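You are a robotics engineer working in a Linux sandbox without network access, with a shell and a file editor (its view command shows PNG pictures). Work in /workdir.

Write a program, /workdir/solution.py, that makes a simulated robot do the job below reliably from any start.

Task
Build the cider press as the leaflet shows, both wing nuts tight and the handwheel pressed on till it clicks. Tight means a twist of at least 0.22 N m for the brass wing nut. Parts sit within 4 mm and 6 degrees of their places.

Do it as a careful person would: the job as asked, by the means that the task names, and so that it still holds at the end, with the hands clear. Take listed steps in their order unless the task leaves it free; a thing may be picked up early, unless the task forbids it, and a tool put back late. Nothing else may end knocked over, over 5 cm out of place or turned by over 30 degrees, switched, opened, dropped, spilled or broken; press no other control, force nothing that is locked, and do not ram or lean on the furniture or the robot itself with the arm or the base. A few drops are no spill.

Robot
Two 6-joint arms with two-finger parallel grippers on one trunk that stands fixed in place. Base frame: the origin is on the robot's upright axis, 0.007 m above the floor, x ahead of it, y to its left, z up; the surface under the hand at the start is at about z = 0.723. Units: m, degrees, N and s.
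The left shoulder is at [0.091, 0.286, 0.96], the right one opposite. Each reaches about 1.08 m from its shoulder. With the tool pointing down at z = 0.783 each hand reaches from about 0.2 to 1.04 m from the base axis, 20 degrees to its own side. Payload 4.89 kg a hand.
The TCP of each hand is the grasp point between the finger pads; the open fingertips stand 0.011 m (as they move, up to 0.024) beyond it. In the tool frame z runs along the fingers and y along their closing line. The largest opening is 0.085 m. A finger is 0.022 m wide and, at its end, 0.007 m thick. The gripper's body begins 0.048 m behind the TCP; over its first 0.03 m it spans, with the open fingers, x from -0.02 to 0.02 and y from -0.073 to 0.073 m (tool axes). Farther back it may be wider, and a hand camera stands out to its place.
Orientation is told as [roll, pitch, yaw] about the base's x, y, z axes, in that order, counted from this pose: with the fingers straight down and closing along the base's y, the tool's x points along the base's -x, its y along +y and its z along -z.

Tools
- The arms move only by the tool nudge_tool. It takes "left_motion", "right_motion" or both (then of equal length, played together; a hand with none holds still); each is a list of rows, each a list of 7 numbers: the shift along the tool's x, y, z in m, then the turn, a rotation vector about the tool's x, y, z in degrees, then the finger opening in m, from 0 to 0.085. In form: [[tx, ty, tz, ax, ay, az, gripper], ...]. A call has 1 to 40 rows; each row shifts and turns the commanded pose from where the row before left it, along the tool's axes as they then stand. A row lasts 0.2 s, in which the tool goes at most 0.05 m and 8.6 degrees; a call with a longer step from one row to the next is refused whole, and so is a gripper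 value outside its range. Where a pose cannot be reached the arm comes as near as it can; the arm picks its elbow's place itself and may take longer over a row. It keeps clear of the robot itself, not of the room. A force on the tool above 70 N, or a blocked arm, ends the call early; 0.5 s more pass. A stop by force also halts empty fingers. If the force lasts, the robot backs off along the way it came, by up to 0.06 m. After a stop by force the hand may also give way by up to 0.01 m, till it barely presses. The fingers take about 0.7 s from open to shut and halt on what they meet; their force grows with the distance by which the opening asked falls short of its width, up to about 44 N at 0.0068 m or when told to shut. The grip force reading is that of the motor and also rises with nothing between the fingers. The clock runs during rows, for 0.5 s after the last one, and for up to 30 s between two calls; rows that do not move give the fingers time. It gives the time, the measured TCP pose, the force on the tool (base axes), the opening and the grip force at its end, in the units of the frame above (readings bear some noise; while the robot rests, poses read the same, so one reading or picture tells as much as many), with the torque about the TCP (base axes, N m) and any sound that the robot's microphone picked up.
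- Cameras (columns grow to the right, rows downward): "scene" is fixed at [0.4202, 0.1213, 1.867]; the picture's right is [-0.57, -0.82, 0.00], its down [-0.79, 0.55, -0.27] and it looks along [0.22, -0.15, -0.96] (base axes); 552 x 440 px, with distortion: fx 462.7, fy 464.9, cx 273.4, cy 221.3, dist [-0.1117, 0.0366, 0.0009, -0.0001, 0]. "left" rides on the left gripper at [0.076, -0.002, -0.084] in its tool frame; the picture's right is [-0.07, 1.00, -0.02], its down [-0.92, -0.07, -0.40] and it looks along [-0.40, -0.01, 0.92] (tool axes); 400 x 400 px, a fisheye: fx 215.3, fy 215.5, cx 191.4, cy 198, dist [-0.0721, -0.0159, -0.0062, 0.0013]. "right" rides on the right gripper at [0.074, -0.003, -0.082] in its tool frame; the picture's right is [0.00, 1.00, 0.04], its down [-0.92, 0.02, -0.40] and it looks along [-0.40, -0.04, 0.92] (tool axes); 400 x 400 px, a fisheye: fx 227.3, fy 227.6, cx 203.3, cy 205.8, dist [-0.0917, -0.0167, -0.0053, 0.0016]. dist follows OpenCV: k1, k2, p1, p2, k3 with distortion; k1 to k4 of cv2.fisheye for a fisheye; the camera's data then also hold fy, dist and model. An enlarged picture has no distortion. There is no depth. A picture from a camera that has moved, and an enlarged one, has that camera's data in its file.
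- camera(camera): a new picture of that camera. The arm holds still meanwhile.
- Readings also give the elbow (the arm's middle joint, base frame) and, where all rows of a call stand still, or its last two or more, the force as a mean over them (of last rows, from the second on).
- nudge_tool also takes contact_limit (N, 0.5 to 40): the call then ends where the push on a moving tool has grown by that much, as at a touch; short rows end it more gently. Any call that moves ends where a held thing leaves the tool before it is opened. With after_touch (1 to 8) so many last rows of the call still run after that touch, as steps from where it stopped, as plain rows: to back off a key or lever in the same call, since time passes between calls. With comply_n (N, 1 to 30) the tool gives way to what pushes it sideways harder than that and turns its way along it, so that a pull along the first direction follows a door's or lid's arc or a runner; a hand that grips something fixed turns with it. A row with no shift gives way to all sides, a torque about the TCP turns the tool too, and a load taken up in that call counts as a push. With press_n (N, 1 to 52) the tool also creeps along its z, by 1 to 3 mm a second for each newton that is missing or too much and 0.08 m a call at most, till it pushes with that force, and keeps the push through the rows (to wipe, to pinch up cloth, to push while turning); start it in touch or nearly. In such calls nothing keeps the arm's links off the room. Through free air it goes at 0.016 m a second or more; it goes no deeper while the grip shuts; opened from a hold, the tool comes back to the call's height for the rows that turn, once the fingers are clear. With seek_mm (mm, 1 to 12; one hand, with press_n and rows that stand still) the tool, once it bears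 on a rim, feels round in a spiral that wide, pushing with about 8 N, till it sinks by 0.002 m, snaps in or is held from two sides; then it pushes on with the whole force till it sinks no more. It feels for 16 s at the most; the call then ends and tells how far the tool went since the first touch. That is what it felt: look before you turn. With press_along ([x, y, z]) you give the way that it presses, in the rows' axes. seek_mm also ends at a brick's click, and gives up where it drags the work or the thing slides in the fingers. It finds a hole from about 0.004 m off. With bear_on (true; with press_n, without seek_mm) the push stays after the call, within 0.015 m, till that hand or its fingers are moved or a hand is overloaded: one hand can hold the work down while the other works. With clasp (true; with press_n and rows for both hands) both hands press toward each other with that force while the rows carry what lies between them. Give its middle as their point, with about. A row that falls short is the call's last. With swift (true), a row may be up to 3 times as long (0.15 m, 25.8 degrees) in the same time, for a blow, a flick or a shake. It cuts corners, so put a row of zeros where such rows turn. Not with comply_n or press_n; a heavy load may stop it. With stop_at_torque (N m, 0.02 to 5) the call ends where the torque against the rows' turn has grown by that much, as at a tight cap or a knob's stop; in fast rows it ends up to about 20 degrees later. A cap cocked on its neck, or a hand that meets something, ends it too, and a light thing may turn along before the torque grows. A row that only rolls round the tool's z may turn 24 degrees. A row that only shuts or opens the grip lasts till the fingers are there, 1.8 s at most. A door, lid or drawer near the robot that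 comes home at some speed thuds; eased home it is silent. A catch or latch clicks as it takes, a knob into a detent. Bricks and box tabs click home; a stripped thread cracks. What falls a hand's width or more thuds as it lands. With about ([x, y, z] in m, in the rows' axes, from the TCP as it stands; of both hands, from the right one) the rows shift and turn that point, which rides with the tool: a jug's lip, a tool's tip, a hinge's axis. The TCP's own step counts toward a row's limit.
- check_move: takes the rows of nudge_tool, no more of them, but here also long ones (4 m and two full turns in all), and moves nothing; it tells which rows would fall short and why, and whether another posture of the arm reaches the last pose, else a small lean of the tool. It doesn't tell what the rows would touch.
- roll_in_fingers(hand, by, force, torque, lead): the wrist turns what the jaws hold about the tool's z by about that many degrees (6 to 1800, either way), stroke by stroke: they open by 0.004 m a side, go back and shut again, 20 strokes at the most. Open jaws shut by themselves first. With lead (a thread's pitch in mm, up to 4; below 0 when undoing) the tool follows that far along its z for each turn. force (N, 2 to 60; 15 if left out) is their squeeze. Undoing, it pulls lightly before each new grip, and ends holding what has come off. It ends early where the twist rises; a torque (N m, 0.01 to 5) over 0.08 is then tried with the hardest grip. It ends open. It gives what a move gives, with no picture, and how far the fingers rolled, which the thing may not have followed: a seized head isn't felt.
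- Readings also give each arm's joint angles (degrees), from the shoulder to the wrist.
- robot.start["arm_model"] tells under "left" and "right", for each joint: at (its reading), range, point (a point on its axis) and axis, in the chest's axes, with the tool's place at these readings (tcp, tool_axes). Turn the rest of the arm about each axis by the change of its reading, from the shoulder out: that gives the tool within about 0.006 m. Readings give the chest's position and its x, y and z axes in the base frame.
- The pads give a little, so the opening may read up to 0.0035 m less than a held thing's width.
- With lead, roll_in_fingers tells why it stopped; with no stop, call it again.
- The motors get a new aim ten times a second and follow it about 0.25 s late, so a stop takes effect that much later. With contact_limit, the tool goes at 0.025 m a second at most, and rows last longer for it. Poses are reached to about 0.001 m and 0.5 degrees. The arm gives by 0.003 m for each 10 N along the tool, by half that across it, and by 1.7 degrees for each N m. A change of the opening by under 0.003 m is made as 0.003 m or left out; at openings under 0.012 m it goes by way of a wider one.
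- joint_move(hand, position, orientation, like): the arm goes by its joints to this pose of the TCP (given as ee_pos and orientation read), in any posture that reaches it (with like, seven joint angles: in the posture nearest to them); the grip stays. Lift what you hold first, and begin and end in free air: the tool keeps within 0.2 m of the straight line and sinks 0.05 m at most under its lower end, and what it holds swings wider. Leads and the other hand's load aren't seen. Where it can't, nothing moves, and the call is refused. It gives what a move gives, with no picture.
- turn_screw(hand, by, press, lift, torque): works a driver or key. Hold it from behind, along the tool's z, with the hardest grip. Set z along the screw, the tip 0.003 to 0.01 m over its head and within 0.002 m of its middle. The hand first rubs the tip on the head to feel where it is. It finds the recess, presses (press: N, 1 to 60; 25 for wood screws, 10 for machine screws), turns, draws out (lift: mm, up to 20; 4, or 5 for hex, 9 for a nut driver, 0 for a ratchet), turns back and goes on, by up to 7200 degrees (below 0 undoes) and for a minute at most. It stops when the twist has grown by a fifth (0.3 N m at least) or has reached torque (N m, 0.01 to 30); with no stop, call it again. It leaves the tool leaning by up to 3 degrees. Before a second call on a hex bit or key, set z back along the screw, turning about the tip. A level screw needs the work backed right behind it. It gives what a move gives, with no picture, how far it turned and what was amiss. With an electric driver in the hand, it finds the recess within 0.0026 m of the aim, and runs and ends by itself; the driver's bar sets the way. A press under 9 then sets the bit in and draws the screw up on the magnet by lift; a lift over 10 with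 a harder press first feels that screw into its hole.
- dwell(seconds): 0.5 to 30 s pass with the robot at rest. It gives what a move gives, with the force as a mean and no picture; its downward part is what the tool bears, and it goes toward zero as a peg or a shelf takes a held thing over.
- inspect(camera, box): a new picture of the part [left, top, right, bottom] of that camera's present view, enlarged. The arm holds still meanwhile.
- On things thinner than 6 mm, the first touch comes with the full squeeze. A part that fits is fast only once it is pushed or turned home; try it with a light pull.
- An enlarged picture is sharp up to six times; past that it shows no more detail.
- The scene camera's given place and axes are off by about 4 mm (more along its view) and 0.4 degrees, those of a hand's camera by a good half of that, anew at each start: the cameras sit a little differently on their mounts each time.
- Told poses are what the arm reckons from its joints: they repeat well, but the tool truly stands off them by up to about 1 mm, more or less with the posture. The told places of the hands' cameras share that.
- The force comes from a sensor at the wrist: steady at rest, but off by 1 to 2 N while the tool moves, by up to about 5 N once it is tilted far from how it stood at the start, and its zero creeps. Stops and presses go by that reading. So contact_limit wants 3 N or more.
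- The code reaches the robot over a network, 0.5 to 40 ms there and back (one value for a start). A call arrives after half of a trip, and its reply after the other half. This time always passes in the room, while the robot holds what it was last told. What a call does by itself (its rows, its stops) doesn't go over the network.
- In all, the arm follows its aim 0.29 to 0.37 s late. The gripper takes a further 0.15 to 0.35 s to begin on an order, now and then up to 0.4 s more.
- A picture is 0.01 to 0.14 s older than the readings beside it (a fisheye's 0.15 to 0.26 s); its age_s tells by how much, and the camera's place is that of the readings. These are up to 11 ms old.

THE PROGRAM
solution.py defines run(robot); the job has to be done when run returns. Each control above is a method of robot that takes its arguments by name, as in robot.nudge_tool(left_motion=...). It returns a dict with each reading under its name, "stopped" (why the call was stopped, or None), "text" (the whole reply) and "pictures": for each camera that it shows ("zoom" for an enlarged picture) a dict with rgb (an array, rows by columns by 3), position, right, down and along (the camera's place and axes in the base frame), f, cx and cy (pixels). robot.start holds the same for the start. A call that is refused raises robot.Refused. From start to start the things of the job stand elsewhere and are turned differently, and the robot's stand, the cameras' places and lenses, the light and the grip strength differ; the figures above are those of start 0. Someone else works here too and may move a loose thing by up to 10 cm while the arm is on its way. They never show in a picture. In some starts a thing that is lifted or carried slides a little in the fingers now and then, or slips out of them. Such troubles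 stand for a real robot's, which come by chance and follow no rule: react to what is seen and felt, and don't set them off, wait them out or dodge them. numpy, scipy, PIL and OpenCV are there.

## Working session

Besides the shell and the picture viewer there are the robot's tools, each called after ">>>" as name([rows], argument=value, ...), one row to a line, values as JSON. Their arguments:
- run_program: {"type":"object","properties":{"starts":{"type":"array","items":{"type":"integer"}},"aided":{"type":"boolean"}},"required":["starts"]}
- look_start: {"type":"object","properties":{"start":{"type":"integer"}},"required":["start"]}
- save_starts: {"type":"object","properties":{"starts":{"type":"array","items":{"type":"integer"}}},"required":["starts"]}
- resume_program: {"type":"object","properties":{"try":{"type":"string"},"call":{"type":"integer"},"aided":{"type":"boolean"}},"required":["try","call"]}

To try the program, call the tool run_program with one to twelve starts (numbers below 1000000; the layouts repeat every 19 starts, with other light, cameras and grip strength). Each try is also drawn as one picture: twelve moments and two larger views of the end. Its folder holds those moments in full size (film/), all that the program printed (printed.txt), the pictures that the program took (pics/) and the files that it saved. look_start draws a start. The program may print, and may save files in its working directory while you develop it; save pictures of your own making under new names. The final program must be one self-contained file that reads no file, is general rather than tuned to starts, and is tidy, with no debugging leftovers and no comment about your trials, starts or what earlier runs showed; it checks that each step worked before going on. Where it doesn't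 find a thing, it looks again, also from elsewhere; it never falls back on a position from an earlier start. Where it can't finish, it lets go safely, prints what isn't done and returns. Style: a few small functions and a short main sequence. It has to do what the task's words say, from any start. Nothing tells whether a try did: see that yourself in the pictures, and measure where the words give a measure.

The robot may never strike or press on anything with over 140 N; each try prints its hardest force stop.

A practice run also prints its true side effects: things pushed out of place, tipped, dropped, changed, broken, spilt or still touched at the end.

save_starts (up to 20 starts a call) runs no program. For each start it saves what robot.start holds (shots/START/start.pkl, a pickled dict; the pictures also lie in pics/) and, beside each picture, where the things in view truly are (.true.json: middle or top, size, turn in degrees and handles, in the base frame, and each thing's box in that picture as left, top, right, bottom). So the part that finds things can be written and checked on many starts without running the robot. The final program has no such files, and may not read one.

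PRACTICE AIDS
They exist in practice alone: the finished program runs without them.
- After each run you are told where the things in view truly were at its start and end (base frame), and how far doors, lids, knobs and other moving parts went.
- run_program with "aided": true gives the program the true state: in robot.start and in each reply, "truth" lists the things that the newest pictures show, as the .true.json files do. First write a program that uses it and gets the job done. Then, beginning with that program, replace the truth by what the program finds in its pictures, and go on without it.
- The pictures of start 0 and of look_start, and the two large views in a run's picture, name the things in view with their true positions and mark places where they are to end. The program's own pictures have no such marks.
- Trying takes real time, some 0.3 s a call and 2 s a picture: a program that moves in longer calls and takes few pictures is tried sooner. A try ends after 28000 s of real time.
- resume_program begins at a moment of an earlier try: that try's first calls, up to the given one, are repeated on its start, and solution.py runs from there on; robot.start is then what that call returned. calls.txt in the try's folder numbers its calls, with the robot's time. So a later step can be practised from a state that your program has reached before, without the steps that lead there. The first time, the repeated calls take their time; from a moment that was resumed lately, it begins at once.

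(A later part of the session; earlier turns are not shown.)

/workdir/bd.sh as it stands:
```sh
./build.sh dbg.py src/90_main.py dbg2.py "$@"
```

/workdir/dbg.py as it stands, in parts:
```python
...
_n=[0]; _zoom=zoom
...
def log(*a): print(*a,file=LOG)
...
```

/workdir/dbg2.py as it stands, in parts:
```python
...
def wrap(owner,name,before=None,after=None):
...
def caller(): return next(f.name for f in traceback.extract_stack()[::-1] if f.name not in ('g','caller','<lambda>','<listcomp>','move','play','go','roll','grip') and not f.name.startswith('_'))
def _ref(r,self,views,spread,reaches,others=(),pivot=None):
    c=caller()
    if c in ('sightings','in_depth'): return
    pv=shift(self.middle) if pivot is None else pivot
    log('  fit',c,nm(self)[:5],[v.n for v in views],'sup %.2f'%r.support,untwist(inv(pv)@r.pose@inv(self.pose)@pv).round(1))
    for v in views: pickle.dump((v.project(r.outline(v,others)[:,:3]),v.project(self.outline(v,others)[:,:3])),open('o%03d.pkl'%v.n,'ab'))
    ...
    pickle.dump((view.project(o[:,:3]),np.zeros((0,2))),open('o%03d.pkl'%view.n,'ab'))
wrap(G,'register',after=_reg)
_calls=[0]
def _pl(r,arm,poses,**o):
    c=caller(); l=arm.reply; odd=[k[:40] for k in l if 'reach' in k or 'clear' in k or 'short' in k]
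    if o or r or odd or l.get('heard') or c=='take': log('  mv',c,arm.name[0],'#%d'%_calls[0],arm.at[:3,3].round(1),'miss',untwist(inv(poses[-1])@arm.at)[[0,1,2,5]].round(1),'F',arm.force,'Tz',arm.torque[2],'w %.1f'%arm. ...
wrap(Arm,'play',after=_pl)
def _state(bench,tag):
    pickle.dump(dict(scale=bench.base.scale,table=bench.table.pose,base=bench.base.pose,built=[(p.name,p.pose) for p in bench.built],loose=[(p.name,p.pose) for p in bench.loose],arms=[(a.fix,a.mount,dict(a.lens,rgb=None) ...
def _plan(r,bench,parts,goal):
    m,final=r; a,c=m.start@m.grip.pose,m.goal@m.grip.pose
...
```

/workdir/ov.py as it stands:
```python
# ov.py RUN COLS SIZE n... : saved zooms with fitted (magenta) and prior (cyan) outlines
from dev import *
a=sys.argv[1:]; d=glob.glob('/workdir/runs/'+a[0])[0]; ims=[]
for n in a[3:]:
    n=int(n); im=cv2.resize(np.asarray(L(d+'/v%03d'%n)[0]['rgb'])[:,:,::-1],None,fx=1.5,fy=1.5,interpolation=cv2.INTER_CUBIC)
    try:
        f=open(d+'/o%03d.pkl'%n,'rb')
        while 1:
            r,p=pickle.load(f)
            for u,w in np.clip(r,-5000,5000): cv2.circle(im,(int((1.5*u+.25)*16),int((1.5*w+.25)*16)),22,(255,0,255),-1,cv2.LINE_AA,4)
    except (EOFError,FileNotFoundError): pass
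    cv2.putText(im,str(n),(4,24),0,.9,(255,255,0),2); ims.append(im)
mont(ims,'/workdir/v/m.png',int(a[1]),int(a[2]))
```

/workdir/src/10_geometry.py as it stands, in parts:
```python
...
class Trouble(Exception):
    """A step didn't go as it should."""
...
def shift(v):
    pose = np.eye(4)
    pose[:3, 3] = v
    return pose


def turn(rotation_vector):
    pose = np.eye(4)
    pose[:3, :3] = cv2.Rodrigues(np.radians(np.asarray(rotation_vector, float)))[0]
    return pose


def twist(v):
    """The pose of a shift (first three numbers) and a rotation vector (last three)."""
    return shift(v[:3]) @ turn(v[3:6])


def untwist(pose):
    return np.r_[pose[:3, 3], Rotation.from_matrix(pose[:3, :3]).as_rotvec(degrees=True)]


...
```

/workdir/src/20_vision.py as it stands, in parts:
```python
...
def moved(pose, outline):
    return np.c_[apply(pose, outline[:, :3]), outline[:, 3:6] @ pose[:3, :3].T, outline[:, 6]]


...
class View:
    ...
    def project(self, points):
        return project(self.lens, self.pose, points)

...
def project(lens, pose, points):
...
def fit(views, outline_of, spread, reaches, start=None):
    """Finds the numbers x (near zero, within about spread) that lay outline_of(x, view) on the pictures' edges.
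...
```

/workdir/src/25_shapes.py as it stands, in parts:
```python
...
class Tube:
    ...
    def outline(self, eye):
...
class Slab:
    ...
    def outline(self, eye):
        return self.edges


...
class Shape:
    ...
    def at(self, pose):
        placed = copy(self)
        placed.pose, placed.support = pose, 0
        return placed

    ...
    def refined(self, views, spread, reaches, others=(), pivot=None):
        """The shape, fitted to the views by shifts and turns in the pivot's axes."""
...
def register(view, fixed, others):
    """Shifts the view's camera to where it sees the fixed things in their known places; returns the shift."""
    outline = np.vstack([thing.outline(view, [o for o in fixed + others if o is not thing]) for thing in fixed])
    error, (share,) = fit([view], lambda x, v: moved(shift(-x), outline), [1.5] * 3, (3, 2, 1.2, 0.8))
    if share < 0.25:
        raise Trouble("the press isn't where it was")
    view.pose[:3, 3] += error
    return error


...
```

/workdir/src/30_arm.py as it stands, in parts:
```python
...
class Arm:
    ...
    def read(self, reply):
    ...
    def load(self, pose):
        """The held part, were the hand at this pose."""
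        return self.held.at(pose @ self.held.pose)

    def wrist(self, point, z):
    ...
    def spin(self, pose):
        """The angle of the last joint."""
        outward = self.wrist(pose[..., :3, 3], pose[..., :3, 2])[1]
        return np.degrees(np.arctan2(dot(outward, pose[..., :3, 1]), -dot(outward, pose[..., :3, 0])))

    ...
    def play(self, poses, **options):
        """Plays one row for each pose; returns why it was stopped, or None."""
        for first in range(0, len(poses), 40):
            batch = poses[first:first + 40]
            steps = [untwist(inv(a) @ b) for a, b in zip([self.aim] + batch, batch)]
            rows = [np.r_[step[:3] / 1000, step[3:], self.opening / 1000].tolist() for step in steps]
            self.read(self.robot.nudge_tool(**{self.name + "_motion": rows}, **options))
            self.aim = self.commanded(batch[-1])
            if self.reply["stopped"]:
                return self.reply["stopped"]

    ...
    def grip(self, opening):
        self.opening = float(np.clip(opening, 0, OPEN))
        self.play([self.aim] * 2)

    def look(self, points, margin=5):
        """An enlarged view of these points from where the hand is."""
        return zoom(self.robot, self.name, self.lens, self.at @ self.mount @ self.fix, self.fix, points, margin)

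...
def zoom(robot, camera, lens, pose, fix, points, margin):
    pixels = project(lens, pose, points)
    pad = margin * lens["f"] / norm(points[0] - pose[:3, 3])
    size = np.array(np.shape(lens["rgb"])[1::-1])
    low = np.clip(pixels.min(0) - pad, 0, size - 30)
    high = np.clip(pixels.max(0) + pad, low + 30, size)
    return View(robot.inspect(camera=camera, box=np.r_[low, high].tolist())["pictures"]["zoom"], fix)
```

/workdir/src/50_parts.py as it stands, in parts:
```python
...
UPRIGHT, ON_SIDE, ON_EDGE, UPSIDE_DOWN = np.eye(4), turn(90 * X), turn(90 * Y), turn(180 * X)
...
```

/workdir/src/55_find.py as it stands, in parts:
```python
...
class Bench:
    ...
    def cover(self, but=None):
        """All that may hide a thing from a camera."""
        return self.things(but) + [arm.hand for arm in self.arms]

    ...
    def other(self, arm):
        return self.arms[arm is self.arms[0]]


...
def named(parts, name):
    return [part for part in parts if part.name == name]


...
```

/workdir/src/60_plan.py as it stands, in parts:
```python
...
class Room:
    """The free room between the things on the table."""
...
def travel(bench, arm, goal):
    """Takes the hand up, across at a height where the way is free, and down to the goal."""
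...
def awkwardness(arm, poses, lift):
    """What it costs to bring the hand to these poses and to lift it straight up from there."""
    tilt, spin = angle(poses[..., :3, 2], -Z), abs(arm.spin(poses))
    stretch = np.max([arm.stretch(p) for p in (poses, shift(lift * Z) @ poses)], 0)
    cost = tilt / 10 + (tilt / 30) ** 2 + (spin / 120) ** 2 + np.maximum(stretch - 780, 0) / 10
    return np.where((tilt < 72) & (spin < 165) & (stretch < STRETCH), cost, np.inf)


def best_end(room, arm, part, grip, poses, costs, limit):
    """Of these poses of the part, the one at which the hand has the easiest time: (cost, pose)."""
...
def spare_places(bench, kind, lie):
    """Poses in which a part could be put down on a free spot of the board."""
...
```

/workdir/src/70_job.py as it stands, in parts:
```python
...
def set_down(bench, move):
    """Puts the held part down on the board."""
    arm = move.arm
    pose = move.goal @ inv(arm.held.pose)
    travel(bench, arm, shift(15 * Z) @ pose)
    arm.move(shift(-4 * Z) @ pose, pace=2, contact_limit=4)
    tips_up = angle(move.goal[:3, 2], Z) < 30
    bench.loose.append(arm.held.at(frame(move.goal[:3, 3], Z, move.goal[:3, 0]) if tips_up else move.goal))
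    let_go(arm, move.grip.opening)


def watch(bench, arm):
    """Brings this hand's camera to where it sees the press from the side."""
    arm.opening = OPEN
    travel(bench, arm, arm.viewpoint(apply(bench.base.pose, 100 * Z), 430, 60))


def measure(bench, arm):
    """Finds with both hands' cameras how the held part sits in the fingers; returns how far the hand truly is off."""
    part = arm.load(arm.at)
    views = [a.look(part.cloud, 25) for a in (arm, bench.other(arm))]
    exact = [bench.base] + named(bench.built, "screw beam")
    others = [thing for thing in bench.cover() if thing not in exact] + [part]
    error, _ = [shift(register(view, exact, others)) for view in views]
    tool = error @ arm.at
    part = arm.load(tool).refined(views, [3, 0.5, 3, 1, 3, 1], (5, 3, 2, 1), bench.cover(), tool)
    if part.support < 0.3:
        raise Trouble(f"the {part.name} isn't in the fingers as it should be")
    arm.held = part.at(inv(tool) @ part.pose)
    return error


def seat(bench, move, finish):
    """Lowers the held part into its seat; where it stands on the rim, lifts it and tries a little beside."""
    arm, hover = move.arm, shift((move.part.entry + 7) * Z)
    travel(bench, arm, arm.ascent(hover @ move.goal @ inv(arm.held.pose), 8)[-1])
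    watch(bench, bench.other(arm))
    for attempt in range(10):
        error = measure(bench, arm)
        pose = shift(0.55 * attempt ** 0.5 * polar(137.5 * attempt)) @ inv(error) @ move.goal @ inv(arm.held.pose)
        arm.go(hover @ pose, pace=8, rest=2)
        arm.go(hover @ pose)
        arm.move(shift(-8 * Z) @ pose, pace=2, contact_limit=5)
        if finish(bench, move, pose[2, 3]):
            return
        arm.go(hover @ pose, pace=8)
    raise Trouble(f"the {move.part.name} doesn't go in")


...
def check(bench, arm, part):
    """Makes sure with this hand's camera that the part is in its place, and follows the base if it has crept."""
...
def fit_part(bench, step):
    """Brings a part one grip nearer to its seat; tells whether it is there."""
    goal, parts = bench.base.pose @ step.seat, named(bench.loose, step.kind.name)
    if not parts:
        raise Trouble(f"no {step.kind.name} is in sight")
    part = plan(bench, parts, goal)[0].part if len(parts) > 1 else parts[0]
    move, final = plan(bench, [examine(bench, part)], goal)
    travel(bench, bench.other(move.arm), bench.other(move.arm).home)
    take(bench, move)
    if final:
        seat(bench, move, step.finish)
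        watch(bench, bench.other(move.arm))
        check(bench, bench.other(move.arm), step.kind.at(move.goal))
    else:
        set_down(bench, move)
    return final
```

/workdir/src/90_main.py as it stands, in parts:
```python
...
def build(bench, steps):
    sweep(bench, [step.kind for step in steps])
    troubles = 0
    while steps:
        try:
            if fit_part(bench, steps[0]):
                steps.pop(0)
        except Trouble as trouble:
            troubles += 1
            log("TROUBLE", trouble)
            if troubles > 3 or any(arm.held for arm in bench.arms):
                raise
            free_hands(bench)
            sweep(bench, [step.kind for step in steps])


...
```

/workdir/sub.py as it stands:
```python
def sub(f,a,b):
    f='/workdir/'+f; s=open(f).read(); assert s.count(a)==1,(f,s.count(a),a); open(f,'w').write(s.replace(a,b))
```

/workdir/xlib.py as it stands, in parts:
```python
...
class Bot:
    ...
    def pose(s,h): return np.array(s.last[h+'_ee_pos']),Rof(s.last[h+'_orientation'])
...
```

```bash
cd /workdir && cat runs/018_start9/log.txt | cut -c1-220; sed -n 20,45p runs/018_start0/log.txt | cut -c1-200; echo ...; tail -32 runs/018_start0/log.txt | cut -c1-200; grep -c 'mv seat' runs/018_start0/log.txt; grep TROU runs/018_start0/log.txt
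```

```text
  fit relocate base [18, 21, 22, 23, 24, 25, 26] sup 0.61 [ 0.5 -0.3  0.   0.   0.  -0. ]
  fit relocate base [18, 21, 22, 23, 24, 25, 26] sup 0.61 [ 1.   0.2  0.   0.   0.  -0. ]
SWEEP 13 19 of 19 dr78[68, 207, 14, 2] oa79[-27, -190, 51, 0] st69[136, -401, 8, 1] oa76[-68, -319, 52, 0] wi74[-115, 351, 8, 88] ha68[-46, -427, 11, 4] oa73[-38, 193, 52, 0] oa75[-10, 260, 48, 1] oa69[-68, 245, 51, 0] o
STEP 0 black foot hoop call 66 real 106
  fit examine black [33, 34] sup 0.60 [ 0.4 -0.3 -0.2 -0.5 -0.4  2.1]
 plan left c10 w3/15 tilt 1/0 spin 6/31 from [ 122.  390.   -1.   -1.   -0. -174.] FINAL
  fit take black [35] sup 0.75 [-0.  -0.4  0.   0.2 -0.2 -0. ]
  mv take l #74 [935.9 382.7 788. ] miss [ 0.5 -0.  -0.2 -0.1] F [ 0.  -0.8  0.7] Tz 0.01 w 14.8  
  mv take l #75 [936.9 383.  787.9] miss [-0.7  0.3 -0.  -0. ] F [ 0.4 -0.4  1. ] Tz -0.01 w 3.2  
  reg 36 [1.2 1.4 0.6] 0.66
  reg 37 [0.6 0.1 0.7] 0.60
  fit measure black [36, 37] sup 0.66 [-0.5 -0.3  0.8  1.2  0.1  0.1]
  mv seat l #82 [721.1  32.7 806.8] miss [-0.5  0.9 -7.   0.2] F [ 0.2 -0.4  0.7] Tz -0.02 w 3.2 stopped in row 18 (left hand): the force on the tool changed by as much as was asked; the commanded pose now l 
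  reg 38 [1.  0.2 0.6] 0.63
  fit check black [38] sup 0.60 [ 0.2 -0.9 -0.  -0.1 -0.1  0. ]
STEP 1 drain plate call 85 real 161
  fit examine drain [39, 40] sup 0.84 [ 0.3 -0.3  0.5 -1.  -0.7  0.3]
 plan left c7 w15/27 tilt 0/0 spin 29/5 from [ 68. 207.   1.   0.   0. -24.] FINAL
  fit take drain [41] sup 0.82 [-0.3 -0.6 -0.1 -0.  -0.   0. ]
  mv take l #93 [863.8 277.7 775.1] miss [0.4 0.3 0.2 0. ] F [0.3 0.2 0.8] Tz 0.02 w 27.7  
  mv take l #94 [863.8 277.7 775.1] miss [0.3 0.2 0.1 0. ] F [ 0.3 -0.1  1.1] Tz 0.01 w 15.5  
  mv travel l #95 [863.2 277.5 929.4] miss [ -10.6  216.8 -102.     8.9] F [ 0.  -1.5  0.4] Tz 0.0 w 0.0 stopped in row 8 (left hand): the held thing left the tool; the commanded pose is now the measured one thud
TROUBLE the left hand didn't arrive (stopped in row 8 (left hand): the held thing left the tool; the commanded pose is now the measured one)
END real 181
  mv take l #93 [848.9 179.8 769.1] miss [-0.1 -0.3 -0.5 -0.1] F [ 0.1  0.1 -0.1] Tz 0.0 w 27.5  
  mv take l #94 [848.8 179.8 769.1] miss [ 0.1 -0.2 -0.3 -0. ] F [0.  0.  0.3] Tz 0.0 w 15.2  
  reg 42 [-0.5  0.4  1.1] 0.81
  reg 43 [ 0.1 -0.7  0.3] 0.88
  fit measure drain [42, 43] sup 0.80 [ 1.1  0.6  3.8  0.1 -1.8  0. ]
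  mv seat l #101 [736.6 -15.2 791.1] miss [-0.5  0.5 -9.7  0.1] F [-0.4  0.6  0.6] Tz 0.01 w 15.2 stopped in row 16 (left hand): the force on the tool changed by as much as was asked; the commanded po
  reg 44 [ 0.4 -0.6 -0. ] 0.66
  fit check drain [44] sup 0.92 [ 2.3  0.5  0.2 -0.2  0.4 -0. ]
STEP 2 oak stave call 104 real 193
  fit examine oak s [45, 46] sup 0.91 [-0.2  0.7 -0.7 -0.2  0.  -2.2]
 plan left c7 w10/22 tilt 0/0 spin 49/112 from [ -92. -193.   -1.   -0.   -0.   94.] FINAL
  fit take oak s [47] sup 0.93 [-0.4 -0.9 -0.  -0.   0.   0.1]
  mv take l #113 [ 638.1 -205.2  826.9] miss [0.4 1.2 0.4 0.2] F [ 0.4 -0.2  0.2] Tz 0.0 w 22.0  
  mv take l #114 [ 638.1 -205.1  826.9] miss [ 0.1  0.   0.  -0.5] F [0.2 0.  0.1] Tz 0.01 w 9.7  
  reg 48 [-0.   0.8  0.7] 0.87
  reg 49 [-0.1 -0.8  0.6] 0.78
  fit measure oak s [48, 49] sup 0.93 [ 0.2 -0.2 -0.4  0.  -0.4  0.1]
  mv seat l #121 [773.6 -56.  845.7] miss [ 0.4  0.3 -8.6 -0.2] F [-0.2 -0.2  0.3] Tz 0.0 w 9.7 stopped in row 17 (left hand): the force on the tool changed by as much as was asked; the commanded pose
  reg 50 [ 0.4 -0.8  0.3] 0.65
  fit check oak s [50] sup 0.91 [-0.1 -0.3 -0.   0.2 -0.2 -0.6]
STEP 3 oak stave call 124 real 239
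  fit examine oak s [51, 52] sup 0.78 [-0.1  0.9 -0.7  0.1  0.8 -1.6]
 plan right c8 w10/22 tilt 0/0 spin -86/125 from [ -10. -214.   -1.   -0.    0.  -88.] FINAL
  fit take oak s [53] sup 0.98 [-0.3  0.5  0.  -0.  -0.1  0.3]
  mv take r #132 [ 719.4 -227.9  826.5] miss [ 0.  -0.   0.1 -0.2] F [ 0.1 -0.2  0.4] Tz 0.02 w 22.0  
  mv take r #133 [ 719.4 -227.9  826.6] miss [ 0.  -0.  -0.1 -0.1] F [0.  0.  0.4] Tz 0.02 w 9.7  
...
STEP 13 oak stave call 318 real 705
  fit examine oak s [111, 112] sup 0.81 [ 0.1  0.7  0.1  0.3  0.2 -1.9]
 plan right c8 w10/22 tilt 0/0 spin 84/-18 from [  -9. -325.   -1.    0.    0.  -87.] FINAL
  fit take oak s [113] sup 0.97 [-0.4 -0.9 -0.  -0.1  0.   0.1]
  mv take r #326 [ 717.3 -340.3  826.1] miss [0.2 0.3 0.8 0.3] F [-0.2 -0.5  0.3] Tz 0.02 w 21.6  
  mv take r #327 [ 717.4 -340.3  826.1] miss [0.1 0.3 0.5 0.2] F [0.  0.2 0.3] Tz 0.02 w 9.7  
  reg 114 [0.8 0.1 0.3] 0.48
  reg 115 [-0.5  0.4 -0.6] 0.38
  fit measure oak s [114, 115] sup 0.83 [ 1.9  0.1  0.4 -0.   0.3 -0.1]
  mv seat r #334 [695.6  27.9 847.3] miss [ 0.2  0.3 -9.  -0. ] F [ 0.3 -0.2  0.5] Tz 0.02 w 9.7 stopped in row 17 (right hand): the force on the tool changed by as much as was asked; the commanded po
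  reg 116 [0.4 0.1 0.8] 0.45
  fit check oak s [116] sup 0.79 [0.5 0.  0.1 0.2 0.2 0.2]
STEP 14 steel top hoop call 337 real 754
  fit examine steel [117, 118] sup 0.71 [ 0.3  0.2 -0.3 -0.2  0.1  0.2]
 plan right c11 w17/29 tilt 9/0 spin 2/12 from [ 107. -433.   -1.    9.    1.  -12.] FINAL
  fit take steel [119] sup 0.72 [-0.1 -0.2 -0.   0.   0.1  0.5]
  mv take r #345 [ 843.4 -398.7  770.8] miss [0.3 0.2 0.1 0.4] F [-0.2 -0.2 -0.1] Tz 0.01 w 28.8  
  mv take r #346 [ 843.4 -398.7  770.6] miss [0.2 0.1 0.3 0.2] F [-0.2  0.  -0.1] Tz 0.01 w 17.2  
  reg 120 [-0.1  0.3 -0.3] 0.33
  reg 121 [-0.   0.2 -0.2] 0.46
  fit measure steel [120, 121] sup 0.53 [-0.8 -0.3 -0.6  0.3  0.2 -0.1]
  mv seat r #353 [720.6  42.8 870.5] miss [-0.9  0.4 -8.7  0.1] F [-0.4 -0.1  0.2] Tz 0.01 w 16.5 stopped in row 14 (right hand): the force on the tool changed by as much as was asked; the commanded p
  reg 122 [ 0.2 -0.2  0.3] 0.45
  fit check steel [122] sup 0.72 [ 1.  -1.8  0.5 -0.2  0.  -0. ]
STEP 15 screw beam call 356 real 800
  fit examine screw [123, 124] sup 0.70 [ 0.   0.1  0.3 -0.   0.1 -0. ]
 plan left c12 w27/39 tilt 10/10 spin 68/71 from [160.   9.   0.   0.  -0.  97.] FINAL
  fit take screw [125] sup 0.73 [ 0.3 -0.9  0.   0.1  0.3  0.1]
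  mv take l #365 [895.   -8.3 789.2] miss [0.4 0.7 0.1 0. ] F [ 0.2  0.  -0.1] Tz -0.01 w 39.2  
  mv take l #366 [894.9  -8.2 789.2] miss [0.4 0.4 0.1 0. ] F [-1.7  0.8  1.4] Tz -0.09 w 27.3  
TROUBLE the press isn't where it was
END real 837
15
TROUBLE the press isn't where it was
```

```bash
cd /workdir && python3 ov.py 018_start0 3 520 114 115 120 121 126 127
```

```text
(no output)
```

View /workdir/v/m.png

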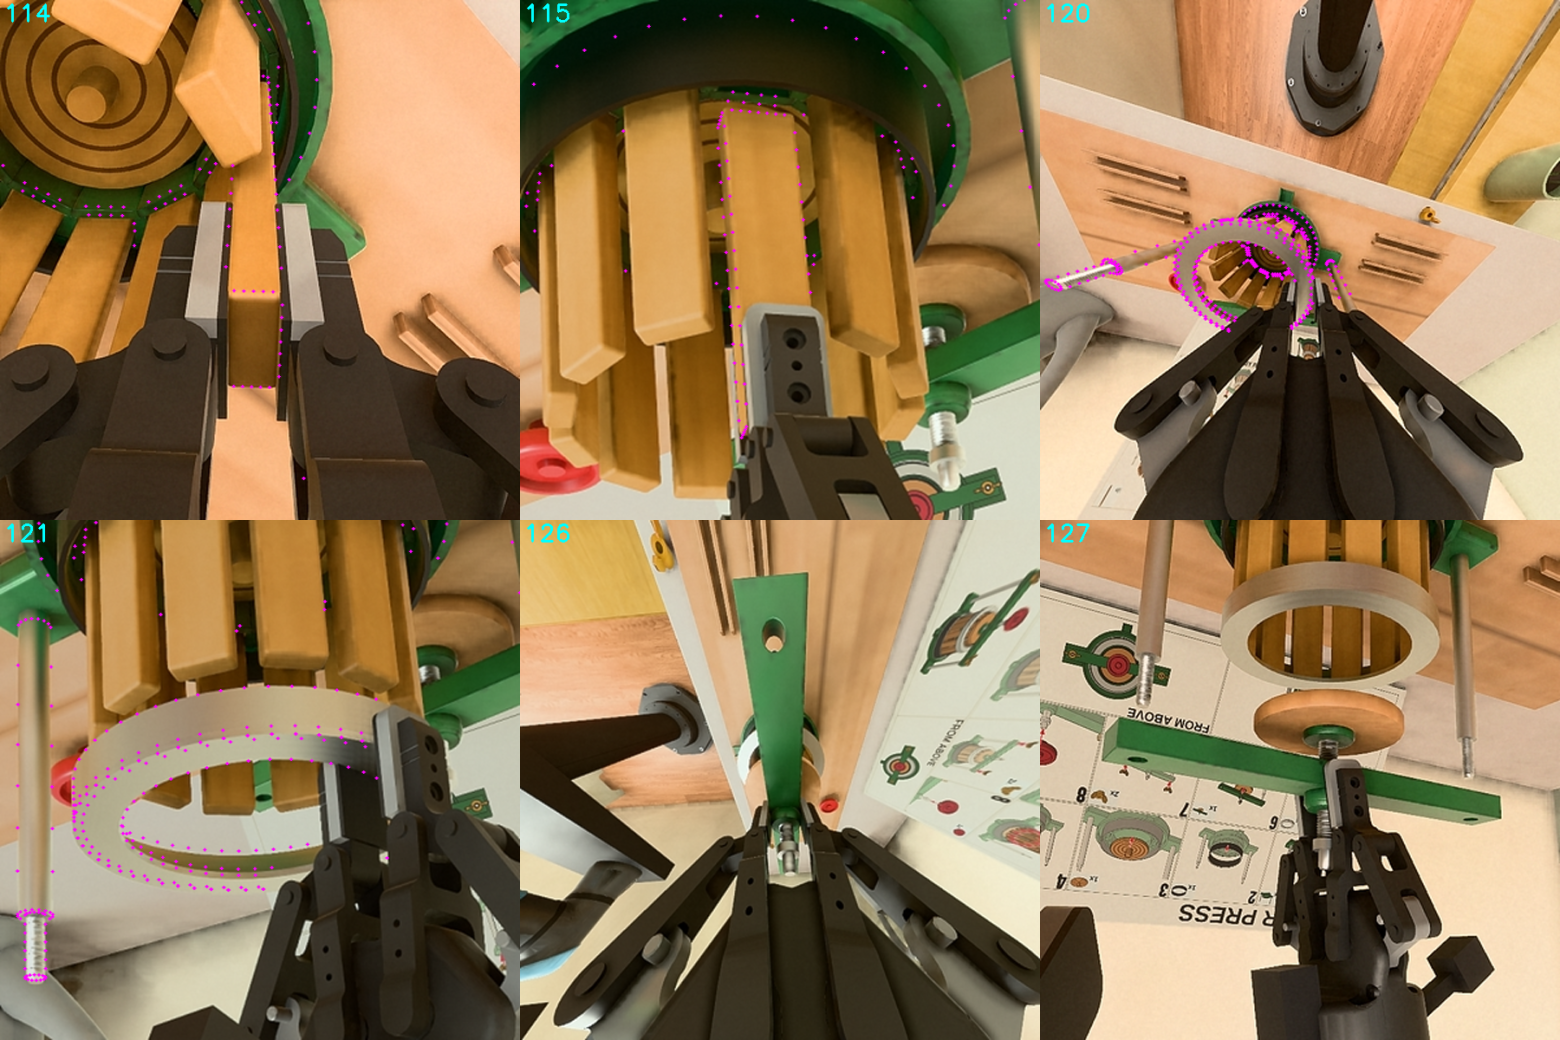

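```bash
cd /workdir && export OMP_NUM_THREADS=1 && python3 - <<'E'
from sub import sub
s=open('src/70_job.py').read()
a=s.index('def measure('); b=s.index('def seat(')
s=s[:a]+'''def measure(bench, arm):
    """Finds with both hands' cameras how the held part sits in the fingers; returns how far the hand truly is off."""
    part, play = arm.load(arm.at), [3, 0.3, 3, 1, 3, 1]
    views = [a.look(part.cloud, 25) for a in (arm, bench.other(arm))]
    slid = [part.at(shift(-way * Z) @ part.pose) for way in (0, 5, 10)]
    part = max((p.refined(views, play, (5, 3, 2), bench.cover(), arm.at) for p in slid), key=lambda p: p.support)
    exact = [bench.base] + named(bench.built, "screw beam")
    press = {v: np.vstack([thing.outline(v, bench.cover(thing) + [part]) for thing in exact]) for v in views}
    held = {v: moved(inv(arm.at), part.outline(v, bench.cover())) for v in views}

    def outline_of(x, view):
        both = np.vstack([press[view], moved(shift(x[:3]) @ arm.at @ twist(x[6:]), held[view])])
        return moved(shift(-x[:3] if view is views[0] else -x[3:6]), both)

    x, shares = fit(views, outline_of, [0.8] * 6 + play, (2.5, 2, 1.2, 0.8))
    if min(part.support, max(shares)) < 0.3:
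        raise Trouble(f"the {part.name} isn't over the press as it should be")
    arm.held = part.at(twist(x[6:]) @ inv(arm.at) @ part.pose)
    return shift(x[:3])


'''+s[b:]
open('src/70_job.py','w').write(s)
sub('src/25_shapes.py','''    error, (share,) = fit([view], lambda x, v: moved(shift(-x), outline), [1.5] * 3, (3, 2, 1.2, 0.8))
    if share < 0.25:
        raise Trouble("the press isn't where it was")
''','''    error, _ = fit([view], lambda x, v: moved(shift(-x), outline), [1.5] * 3, (3, 2, 1.2, 0.8))
''')
sub('src/30_arm.py','''    pad = margin * lens["f"] / norm(points[0] - pose[:3, 3])
    size = np.array(np.shape(lens["rgb"])[1::-1])
    low = np.clip(pixels.min(0) - pad, 0, size - 30)
    high = np.clip(pixels.max(0) + pad, low + 30, size)
''','''    pad = margin * lens["f"] / norm(points - pose[:3, 3], axis=1).max()
    size = np.array(np.shape(lens["rgb"])[1::-1])
    low = np.clip(pixels.min(0) - pad, 0.12 * size, 0.88 * size - 30)
    high = np.clip(pixels.max(0) + pad, low + 30, 0.88 * size)
''')
sub('src/30_arm.py','''            if self.reply["stopped"]:
                return''','''            if "left the tool" in (self.reply["stopped"] or "") or self.width < 1:
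                self.held = None
            if self.reply["stopped"]:
                return''')
sub('src/70_job.py','''    if final:
        seat(bench, move, step.finish)
        watch(bench, bench.other(move.arm))
        check(bench, bench.other(move.arm), step.kind.at(move.goal))
    else:
        set_down(bench, move)
    return final
''','''    try:
        if final:
            seat(bench, move, step.finish)
            watch(bench, bench.other(move.arm))
            check(bench, bench.other(move.arm), step.kind.at(move.goal))
        else:
            set_down(bench, move)
    finally:
        if move.arm.held:
            set_down(bench, way_out(bench, move))
    return final
''')
sub('src/70_job.py','''    pose = move.goal @ inv(arm.held.pose)
    travel(bench, arm, shift(15 * Z) @ pose)
''','''    pose = move.goal @ inv(arm.held.pose)
    travel(bench, bench.other(arm), bench.other(arm).home)
    travel(bench, arm, shift(15 * Z) @ pose)
''')
sub('src/70_job.py','bench.loose.append(arm.held.at(','bench.loose.append(move.part.at(')
sub('src/30_arm.py','''        return self.held.at(pose @ self.held.pose)
''','''        if not self.held:
            raise Trouble(f"a part has slipped out of the {self.name} hand")
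        return self.held.at(pose @ self.held.pose)
''')
open('src/60_plan.py','a').write('''def way_out(bench, move):
    """The move, turned aside to a spare place or else back to where the part came from."""
    poses = np.array([pose @ alike for pose in spare_places(bench, move.part, UPRIGHT) for alike in move.part.turns]
                     + [move.start])
    costs = awkwardness(move.arm, poses @ move.grip.pose, 30) + 20 * (np.arange(len(poses)) == len(poses) - 1)
    return move._replace(goal=best_end(Room(bench), move.arm, move.part, move.grip, poses, costs, np.inf)[1])


''')
# nut: start the first stroke a quarter turn back
sub('src/70_job.py','''    arm, hover = move.arm, shift((move.part.entry + 7) * Z)
''','''    arm, hover = move.arm, shift((move.part.entry + 7) * Z)
    if finish is screw_tight:
        move = move._replace(goal=move.goal @ turn((arm.spin(move.goal @ move.grip.pose) + 100) * Z))
''')
sub('src/90_main.py','troubles > 3 or','troubles > 7 or')
s=open('dbg2.py').read()
a=s.index('def _pl('); b=s.index("wrap(Arm,'play'")
s=s[:a]+'''def _pl(r,arm,poses,**o):
    c=caller(); l=arm.reply; odd=[k[:40] for k in l if 'reach' in k or 'clear' in k or 'short' in k]
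    why='' if not r else 'touch' if 'as much as was asked' in r else r[r.find(')')+2:][:50]
    if (o and c!='take') or r or odd or l.get('heard') or (c=='take' and arm.opening==0) or c=='twist_home': log('  mv',c,arm.name[0],'#%d'%_calls[0],arm.at[:3,3].round(1),'dz %.1f'%(arm.at-poses[-1])[2,3],'F',arm.force,'Tz',arm.torque[2],'w %.1f'%arm.width,why,l.get('heard',''),*odd)
'''+s[b:]
s=s.replace("wrap(G,'register',after=_reg)","""wrap(G,'register',after=_reg)
_h=[None]
wrap(G,'measure',before=lambda b,a:_h.__setitem__(0,a.held and a.held.pose),after=lambda e,b,a:log('  meas',_n[0]-1,'err',e[:3,3].round(1),'held',untwist(a.held.pose@inv(_h[0])).round(1),np.round(_s[0],2)))
_s=[0]
def _fit(r,views,outline_of,spread,*a):
    if len(spread)==12:
        _s[0]=r[1]
        for v in views: pickle.dump((v.project(outline_of(r[0],v)[:,:3]),0),open('o%03d.pkl'%v.n,'wb'))
wrap(G,'fit',after=_fit)""").replace("('sightings','in_depth')","('sightings','in_depth','measure')")
open('dbg2.py','w').write(s)
E
cat > tail_only.py <<'E'
_leaflet=leaflet
def leaflet(bench):
    s=_leaflet(bench); return s[14:14]+s[15:]+s[:15]
_fp=fit_part
def fit_part(bench,step):
    if len(bench.built)>=4: raise SystemExit
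    return _fp(bench,step)
_run2=run
def run(robot):
    try: _run2(robot)
    except SystemExit: print('tail done')
E
./bd.sh tail_only.py
```

```text
(no output)
```

>>> run_program(starts=[0,10,26,4], aided=true)

```text
start 0: the program ran to its end; ended at 966 s after 407 calls; force stops 0; side effects: none; picture: runs/019_start0/film.png
truly, at the start (base frame, m): drain plate middle [0.847, 0.181, 0.748], turned -119.0 degrees; black foot hoop middle [0.875, 0.337, 0.751], turned -79.0 degrees; steel top hoop middle [0.831, -0.451, 0.742], turned -153.0 degrees; screw beam middle [0.894, -0.01, 0.78], turned -84.0 degrees; oak stave middle [0.672, 0.188, 0.786], turned 89.0 degrees; oak stave middle [0.673, 0.24, 0.786], turned 88.0 degrees; oak stave middle [0.657, 0.307, 0.786], turned -87.0 degrees; oak stave middle [0.71, 0.194, 0.786], turned -107.0 degrees; oak stave middle [0.713, 0.252, 0.786], turned 76.0 degrees; oak stave middle [0.717, 0.319, 0.786], turned 82.0 degrees; oak stave middle [0.637, -0.205, 0.786], turned 93.0 degrees; oak stave middle [0.641, -0.273, 0.786], turned 92.0 degrees; oak stave middle [0.659, -0.329, 0.786], turned 89.0 degrees; oak stave middle [0.719, -0.228, 0.786], turned 90.0 degrees; oak stave middle [0.718, -0.272, 0.786], turned 85.0 degrees; oak stave middle [0.717, -0.34, 0.786], turned 92.0 degrees
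truly, at the end (base frame, m): drain plate middle [0.848, 0.185, 0.748], turned -119.0 degrees; black foot hoop middle [0.876, 0.341, 0.751], turned -79.0 degrees; steel top hoop middle [0.83, -0.449, 0.742], turned -153.0 degrees; screw beam middle [0.734, -0.01, 0.909], turned -91.0 degrees; oak stave middle [0.672, 0.192, 0.786], turned 88.0 degrees; oak stave middle [0.674, 0.244, 0.786], turned 87.0 degrees; oak stave middle [0.658, 0.31, 0.786], turned -87.0 degrees; oak stave middle [0.711, 0.198, 0.786], turned -107.0 degrees; oak stave middle [0.713, 0.256, 0.786], turned 76.0 degrees; oak stave middle [0.717, 0.322, 0.786], turned 82.0 degrees; oak stave middle [0.637, -0.201, 0.786], turned 93.0 degrees; oak stave middle [0.641, -0.269, 0.786], turned 92.0 degrees; oak stave middle [0.658, -0.325, 0.786], turned 88.0 degrees; oak stave middle [0.719, -0.225, 0.786], turned 90.0 degrees; oak stave middle [0.718, -0.268, 0.786], turned 85.0 degrees; oak stave middle [0.717, -0.336, 0.786], turned 92.0 degrees
Not done: the left hand didn't arrive (out of reach)

start 10: the program ran to its end; ended at 1675 s after 745 calls; force stops 0; side effects: none; picture: runs/019_start10/film.png
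truly, at the start (base frame, m): drain plate middle [0.897, 0.167, 0.764], turned 54.0 degrees; black foot hoop middle [0.905, 0.365, 0.764], turned 79.0 degrees; steel top hoop middle [0.724, -0.497, 0.756], turned -134.0 degrees; screw beam middle [0.915, -0.052, 0.795], turned 64.0 degrees; oak stave middle [0.724, 0.138, 0.801], turned 84.0 degrees; oak stave middle [0.715, 0.219, 0.801], turned 81.0 degrees; oak stave middle [0.735, 0.251, 0.801], turned 81.0 degrees; oak stave middle [0.757, 0.134, 0.801], turned 75.0 degrees; oak stave middle [0.786, 0.189, 0.801], turned 84.0 degrees; oak stave middle [0.772, 0.249, 0.801], turned 95.0 degrees; oak stave middle [0.685, -0.247, 0.801], turned 87.0 degrees; oak stave middle [0.679, -0.303, 0.801], turned 84.0 degrees; oak stave middle [0.656, -0.355, 0.801], turned 87.0 degrees; oak stave middle [0.741, -0.253, 0.801], turned 84.0 degrees; oak stave middle [0.753, -0.304, 0.801], turned 81.0 degrees; oak stave middle [0.729, -0.385, 0.801], turned -91.0 degrees
truly, at the end (base frame, m): drain plate middle [0.897, 0.167, 0.764], turned 54.0 degrees; black foot hoop middle [0.905, 0.365, 0.764], turned 79.0 degrees; steel top hoop middle [0.724, -0.497, 0.756], turned -134.0 degrees; screw beam middle [0.77, -0.061, 0.92], turned 84.0 degrees; oak stave middle [0.724, 0.138, 0.801], turned 84.0 degrees; oak stave middle [0.715, 0.219, 0.801], turned 81.0 degrees; oak stave middle [0.735, 0.251, 0.801], turned 81.0 degrees; oak stave middle [0.757, 0.134, 0.801], turned 75.0 degrees; oak stave middle [0.786, 0.189, 0.801], turned 84.0 degrees; oak stave middle [0.772, 0.249, 0.801], turned 95.0 degrees; oak stave middle [0.685, -0.247, 0.801], turned 87.0 degrees; oak stave middle [0.679, -0.303, 0.801],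 turned 84.0 degrees; oak stave middle [0.656, -0.355, 0.801], turned 87.0 degrees; oak stave middle [0.741, -0.253, 0.801], turned 84.0 degrees; oak stave middle [0.753, -0.304, 0.801], turned 81.0 degrees; oak stave middle [0.729, -0.385, 0.801], turned -91.0 degrees
Not done: no handwheel is in sight

start 26: the program crashed; ended at 61 s after 29 calls; force stops 0; side effects: none; picture: runs/019_start26/film.png
truly, at the start (base frame, m): drain plate middle [0.975, 0.255, 0.764], turned -168.0 degrees; black foot hoop middle [1.002, 0.408, 0.767], turned -110.0 degrees; steel top hoop middle [0.941, -0.298, 0.759], turned -64.0 degrees; screw beam middle [1.014, 0.03, 0.794], turned -77.0 degrees; oak stave middle [0.811, 0.268, 0.8], turned 86.0 degrees; oak stave middle [0.815, 0.316, 0.8], turned 81.0 degrees; oak stave middle [0.804, 0.364, 0.8], turned 85.0 degrees; oak stave middle [0.858, 0.226, 0.8], turned 70.0 degrees; oak stave middle [0.871, 0.311, 0.8], turned -94.0 degrees; oak stave middle [0.87, 0.395, 0.8], turned 82.0 degrees; oak stave middle [0.756, -0.102, 0.8], turned 83.0 degrees; oak stave middle [0.766, -0.178, 0.8], turned 84.0 degrees; oak stave middle [0.741, -0.232, 0.8], turned 73.0 degrees; oak stave middle [0.825, -0.149, 0.8], turned 85.0 degrees; oak stave middle [0.822, -0.183, 0.8], turned 84.0 degrees; oak stave middle [0.79, -0.237, 0.8], turned 97.0 degrees
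truly, at the end (base frame, m): drain plate middle [0.972, 0.256, 0.764], turned -168.0 degrees; black foot hoop middle [0.999, 0.408, 0.767], turned -111.0 degrees; steel top hoop middle [0.937, -0.298, 0.759], turned -64.0 degrees; screw beam middle [1.011, 0.03, 0.794], turned -77.0 degrees; oak stave middle [0.806, 0.269, 0.8], turned 86.0 degrees; oak stave middle [0.811, 0.317, 0.8], turned 81.0 degrees; oak stave middle [0.8, 0.364, 0.8], turned 85.0 degrees; oak stave middle [0.854, 0.226, 0.8], turned 70.0 degrees; oak stave middle [0.867, 0.311, 0.8], turned -94.0 degrees; oak stave middle [0.866, 0.395, 0.8], turned 82.0 degrees; oak stave middle [0.752, -0.101, 0.8], turned 83.0 degrees; oak stave middle [0.762, -0.177, 0.8], turned 84.0 degrees; oak stave middle [0.737, -0.232, 0.8], turned 73.0 degrees; oak stave middle [0.821, -0.149, 0.8], turned 85.0 degrees; oak stave middle [0.818, -0.183, 0.8], turned 84.0 degrees; oak stave middle [0.786, -0.236, 0.8], turned 97.0 degrees
Not done: the left hand didn't arrive (out of reach)
Traceback (most recent call last):
  File "solution.py", line 1383, in run
    try: _run2(robot)
         ~~~~~^^^^^^^
  File "solution.py", line 1371, in run
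    try: _run(Counted(robot))
         ~~~~^^^^^^^^^^^^^^^^
  File "solution.py", line 1315, in run
    travel(bench, arm, arm.home)
    ~~~~~~^^^^^^^^^^^^^^^^^^^^^^
  File "solution.py", line 936, in travel
    arm.go(*up, up[-1], down[-1], *down[::-1], rest=2)
    ~~~~~~^^^^^^^^^^^^^^^^^^^^^^^^^^^^^^^^^^^^^^^^^^^^
  File "solution.py", line 490, in go
    raise Trouble(f"the {self.name} hand didn't arrive ({stopped or 'out of reach'})")
<run_path>.Trouble: the left hand didn't arrive (out of reach)

start 4: the program ran to its end; ended at 1417 s after 623 calls; force stops 0; side effects: none; picture: runs/019_start4/film.png
truly, at the start (base frame, m): drain plate middle [0.936, 0.233, 0.762], turned 140.0 degrees; black foot hoop middle [0.976, 0.469, 0.762], turned -113.0 degrees; steel top hoop middle [0.869, -0.407, 0.757], turned -43.0 degrees; screw beam middle [0.941, 0.028, 0.794], turned 86.0 degrees; oak stave middle [0.751, 0.244, 0.8], turned 84.0 degrees; oak stave middle [0.74, 0.295, 0.8], turned 86.0 degrees; oak stave middle [0.763, 0.35, 0.8], turned 84.0 degrees; oak stave middle [0.807, 0.201, 0.8], turned -85.0 degrees; oak stave middle [0.813, 0.274, 0.8], turned -94.0 degrees; oak stave middle [0.798, 0.353, 0.8], turned 80.0 degrees; oak stave middle [0.685, -0.165, 0.8], turned 103.0 degrees; oak stave middle [0.704, -0.216, 0.8], turned 84.0 degrees; oak stave middle [0.681, -0.267, 0.8], turned 83.0 degrees; oak stave middle [0.767, -0.164, 0.8], turned 85.0 degrees; oak stave middle [0.761, -0.221, 0.8], turned 84.0 degrees; oak stave middle [0.732, -0.291, 0.8], turned -93.0 degrees
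truly, at the end (base frame, m): drain plate middle [0.936, 0.233, 0.762], turned 140.0 degrees; black foot hoop middle [0.977, 0.469, 0.762], turned -113.0 degrees; steel top hoop middle [0.869, -0.408, 0.756], turned -43.0 degrees; screw beam middle [0.797, 0.031, 0.922], turned 84.0 degrees; oak stave middle [0.751, 0.244, 0.8], turned 84.0 degrees; oak stave middle [0.74, 0.295, 0.8], turned 86.0 degrees; oak stave middle [0.763, 0.35, 0.8], turned 84.0 degrees; oak stave middle [0.807, 0.201, 0.8], turned -85.0 degrees; oak stave middle [0.813, 0.274, 0.8], turned -94.0 degrees; oak stave middle [0.798, 0.353, 0.8], turned 80.0 degrees; oak stave middle [0.685, -0.165, 0.8], turned 103.0 degrees; oak stave middle [0.704, -0.216, 0.8], turned 84.0 degrees; oak stave middle [0.681, -0.267, 0.8], turned 83.0 degrees; oak stave middle [0.767, -0.164, 0.8], turned 85.0 degrees; oak stave middle [0.762, -0.221, 0.8], turned 84.0 degrees; oak stave middle [0.732, -0.291, 0.8], turned -93.0 degrees
Not done: no handwheel is in sight
```

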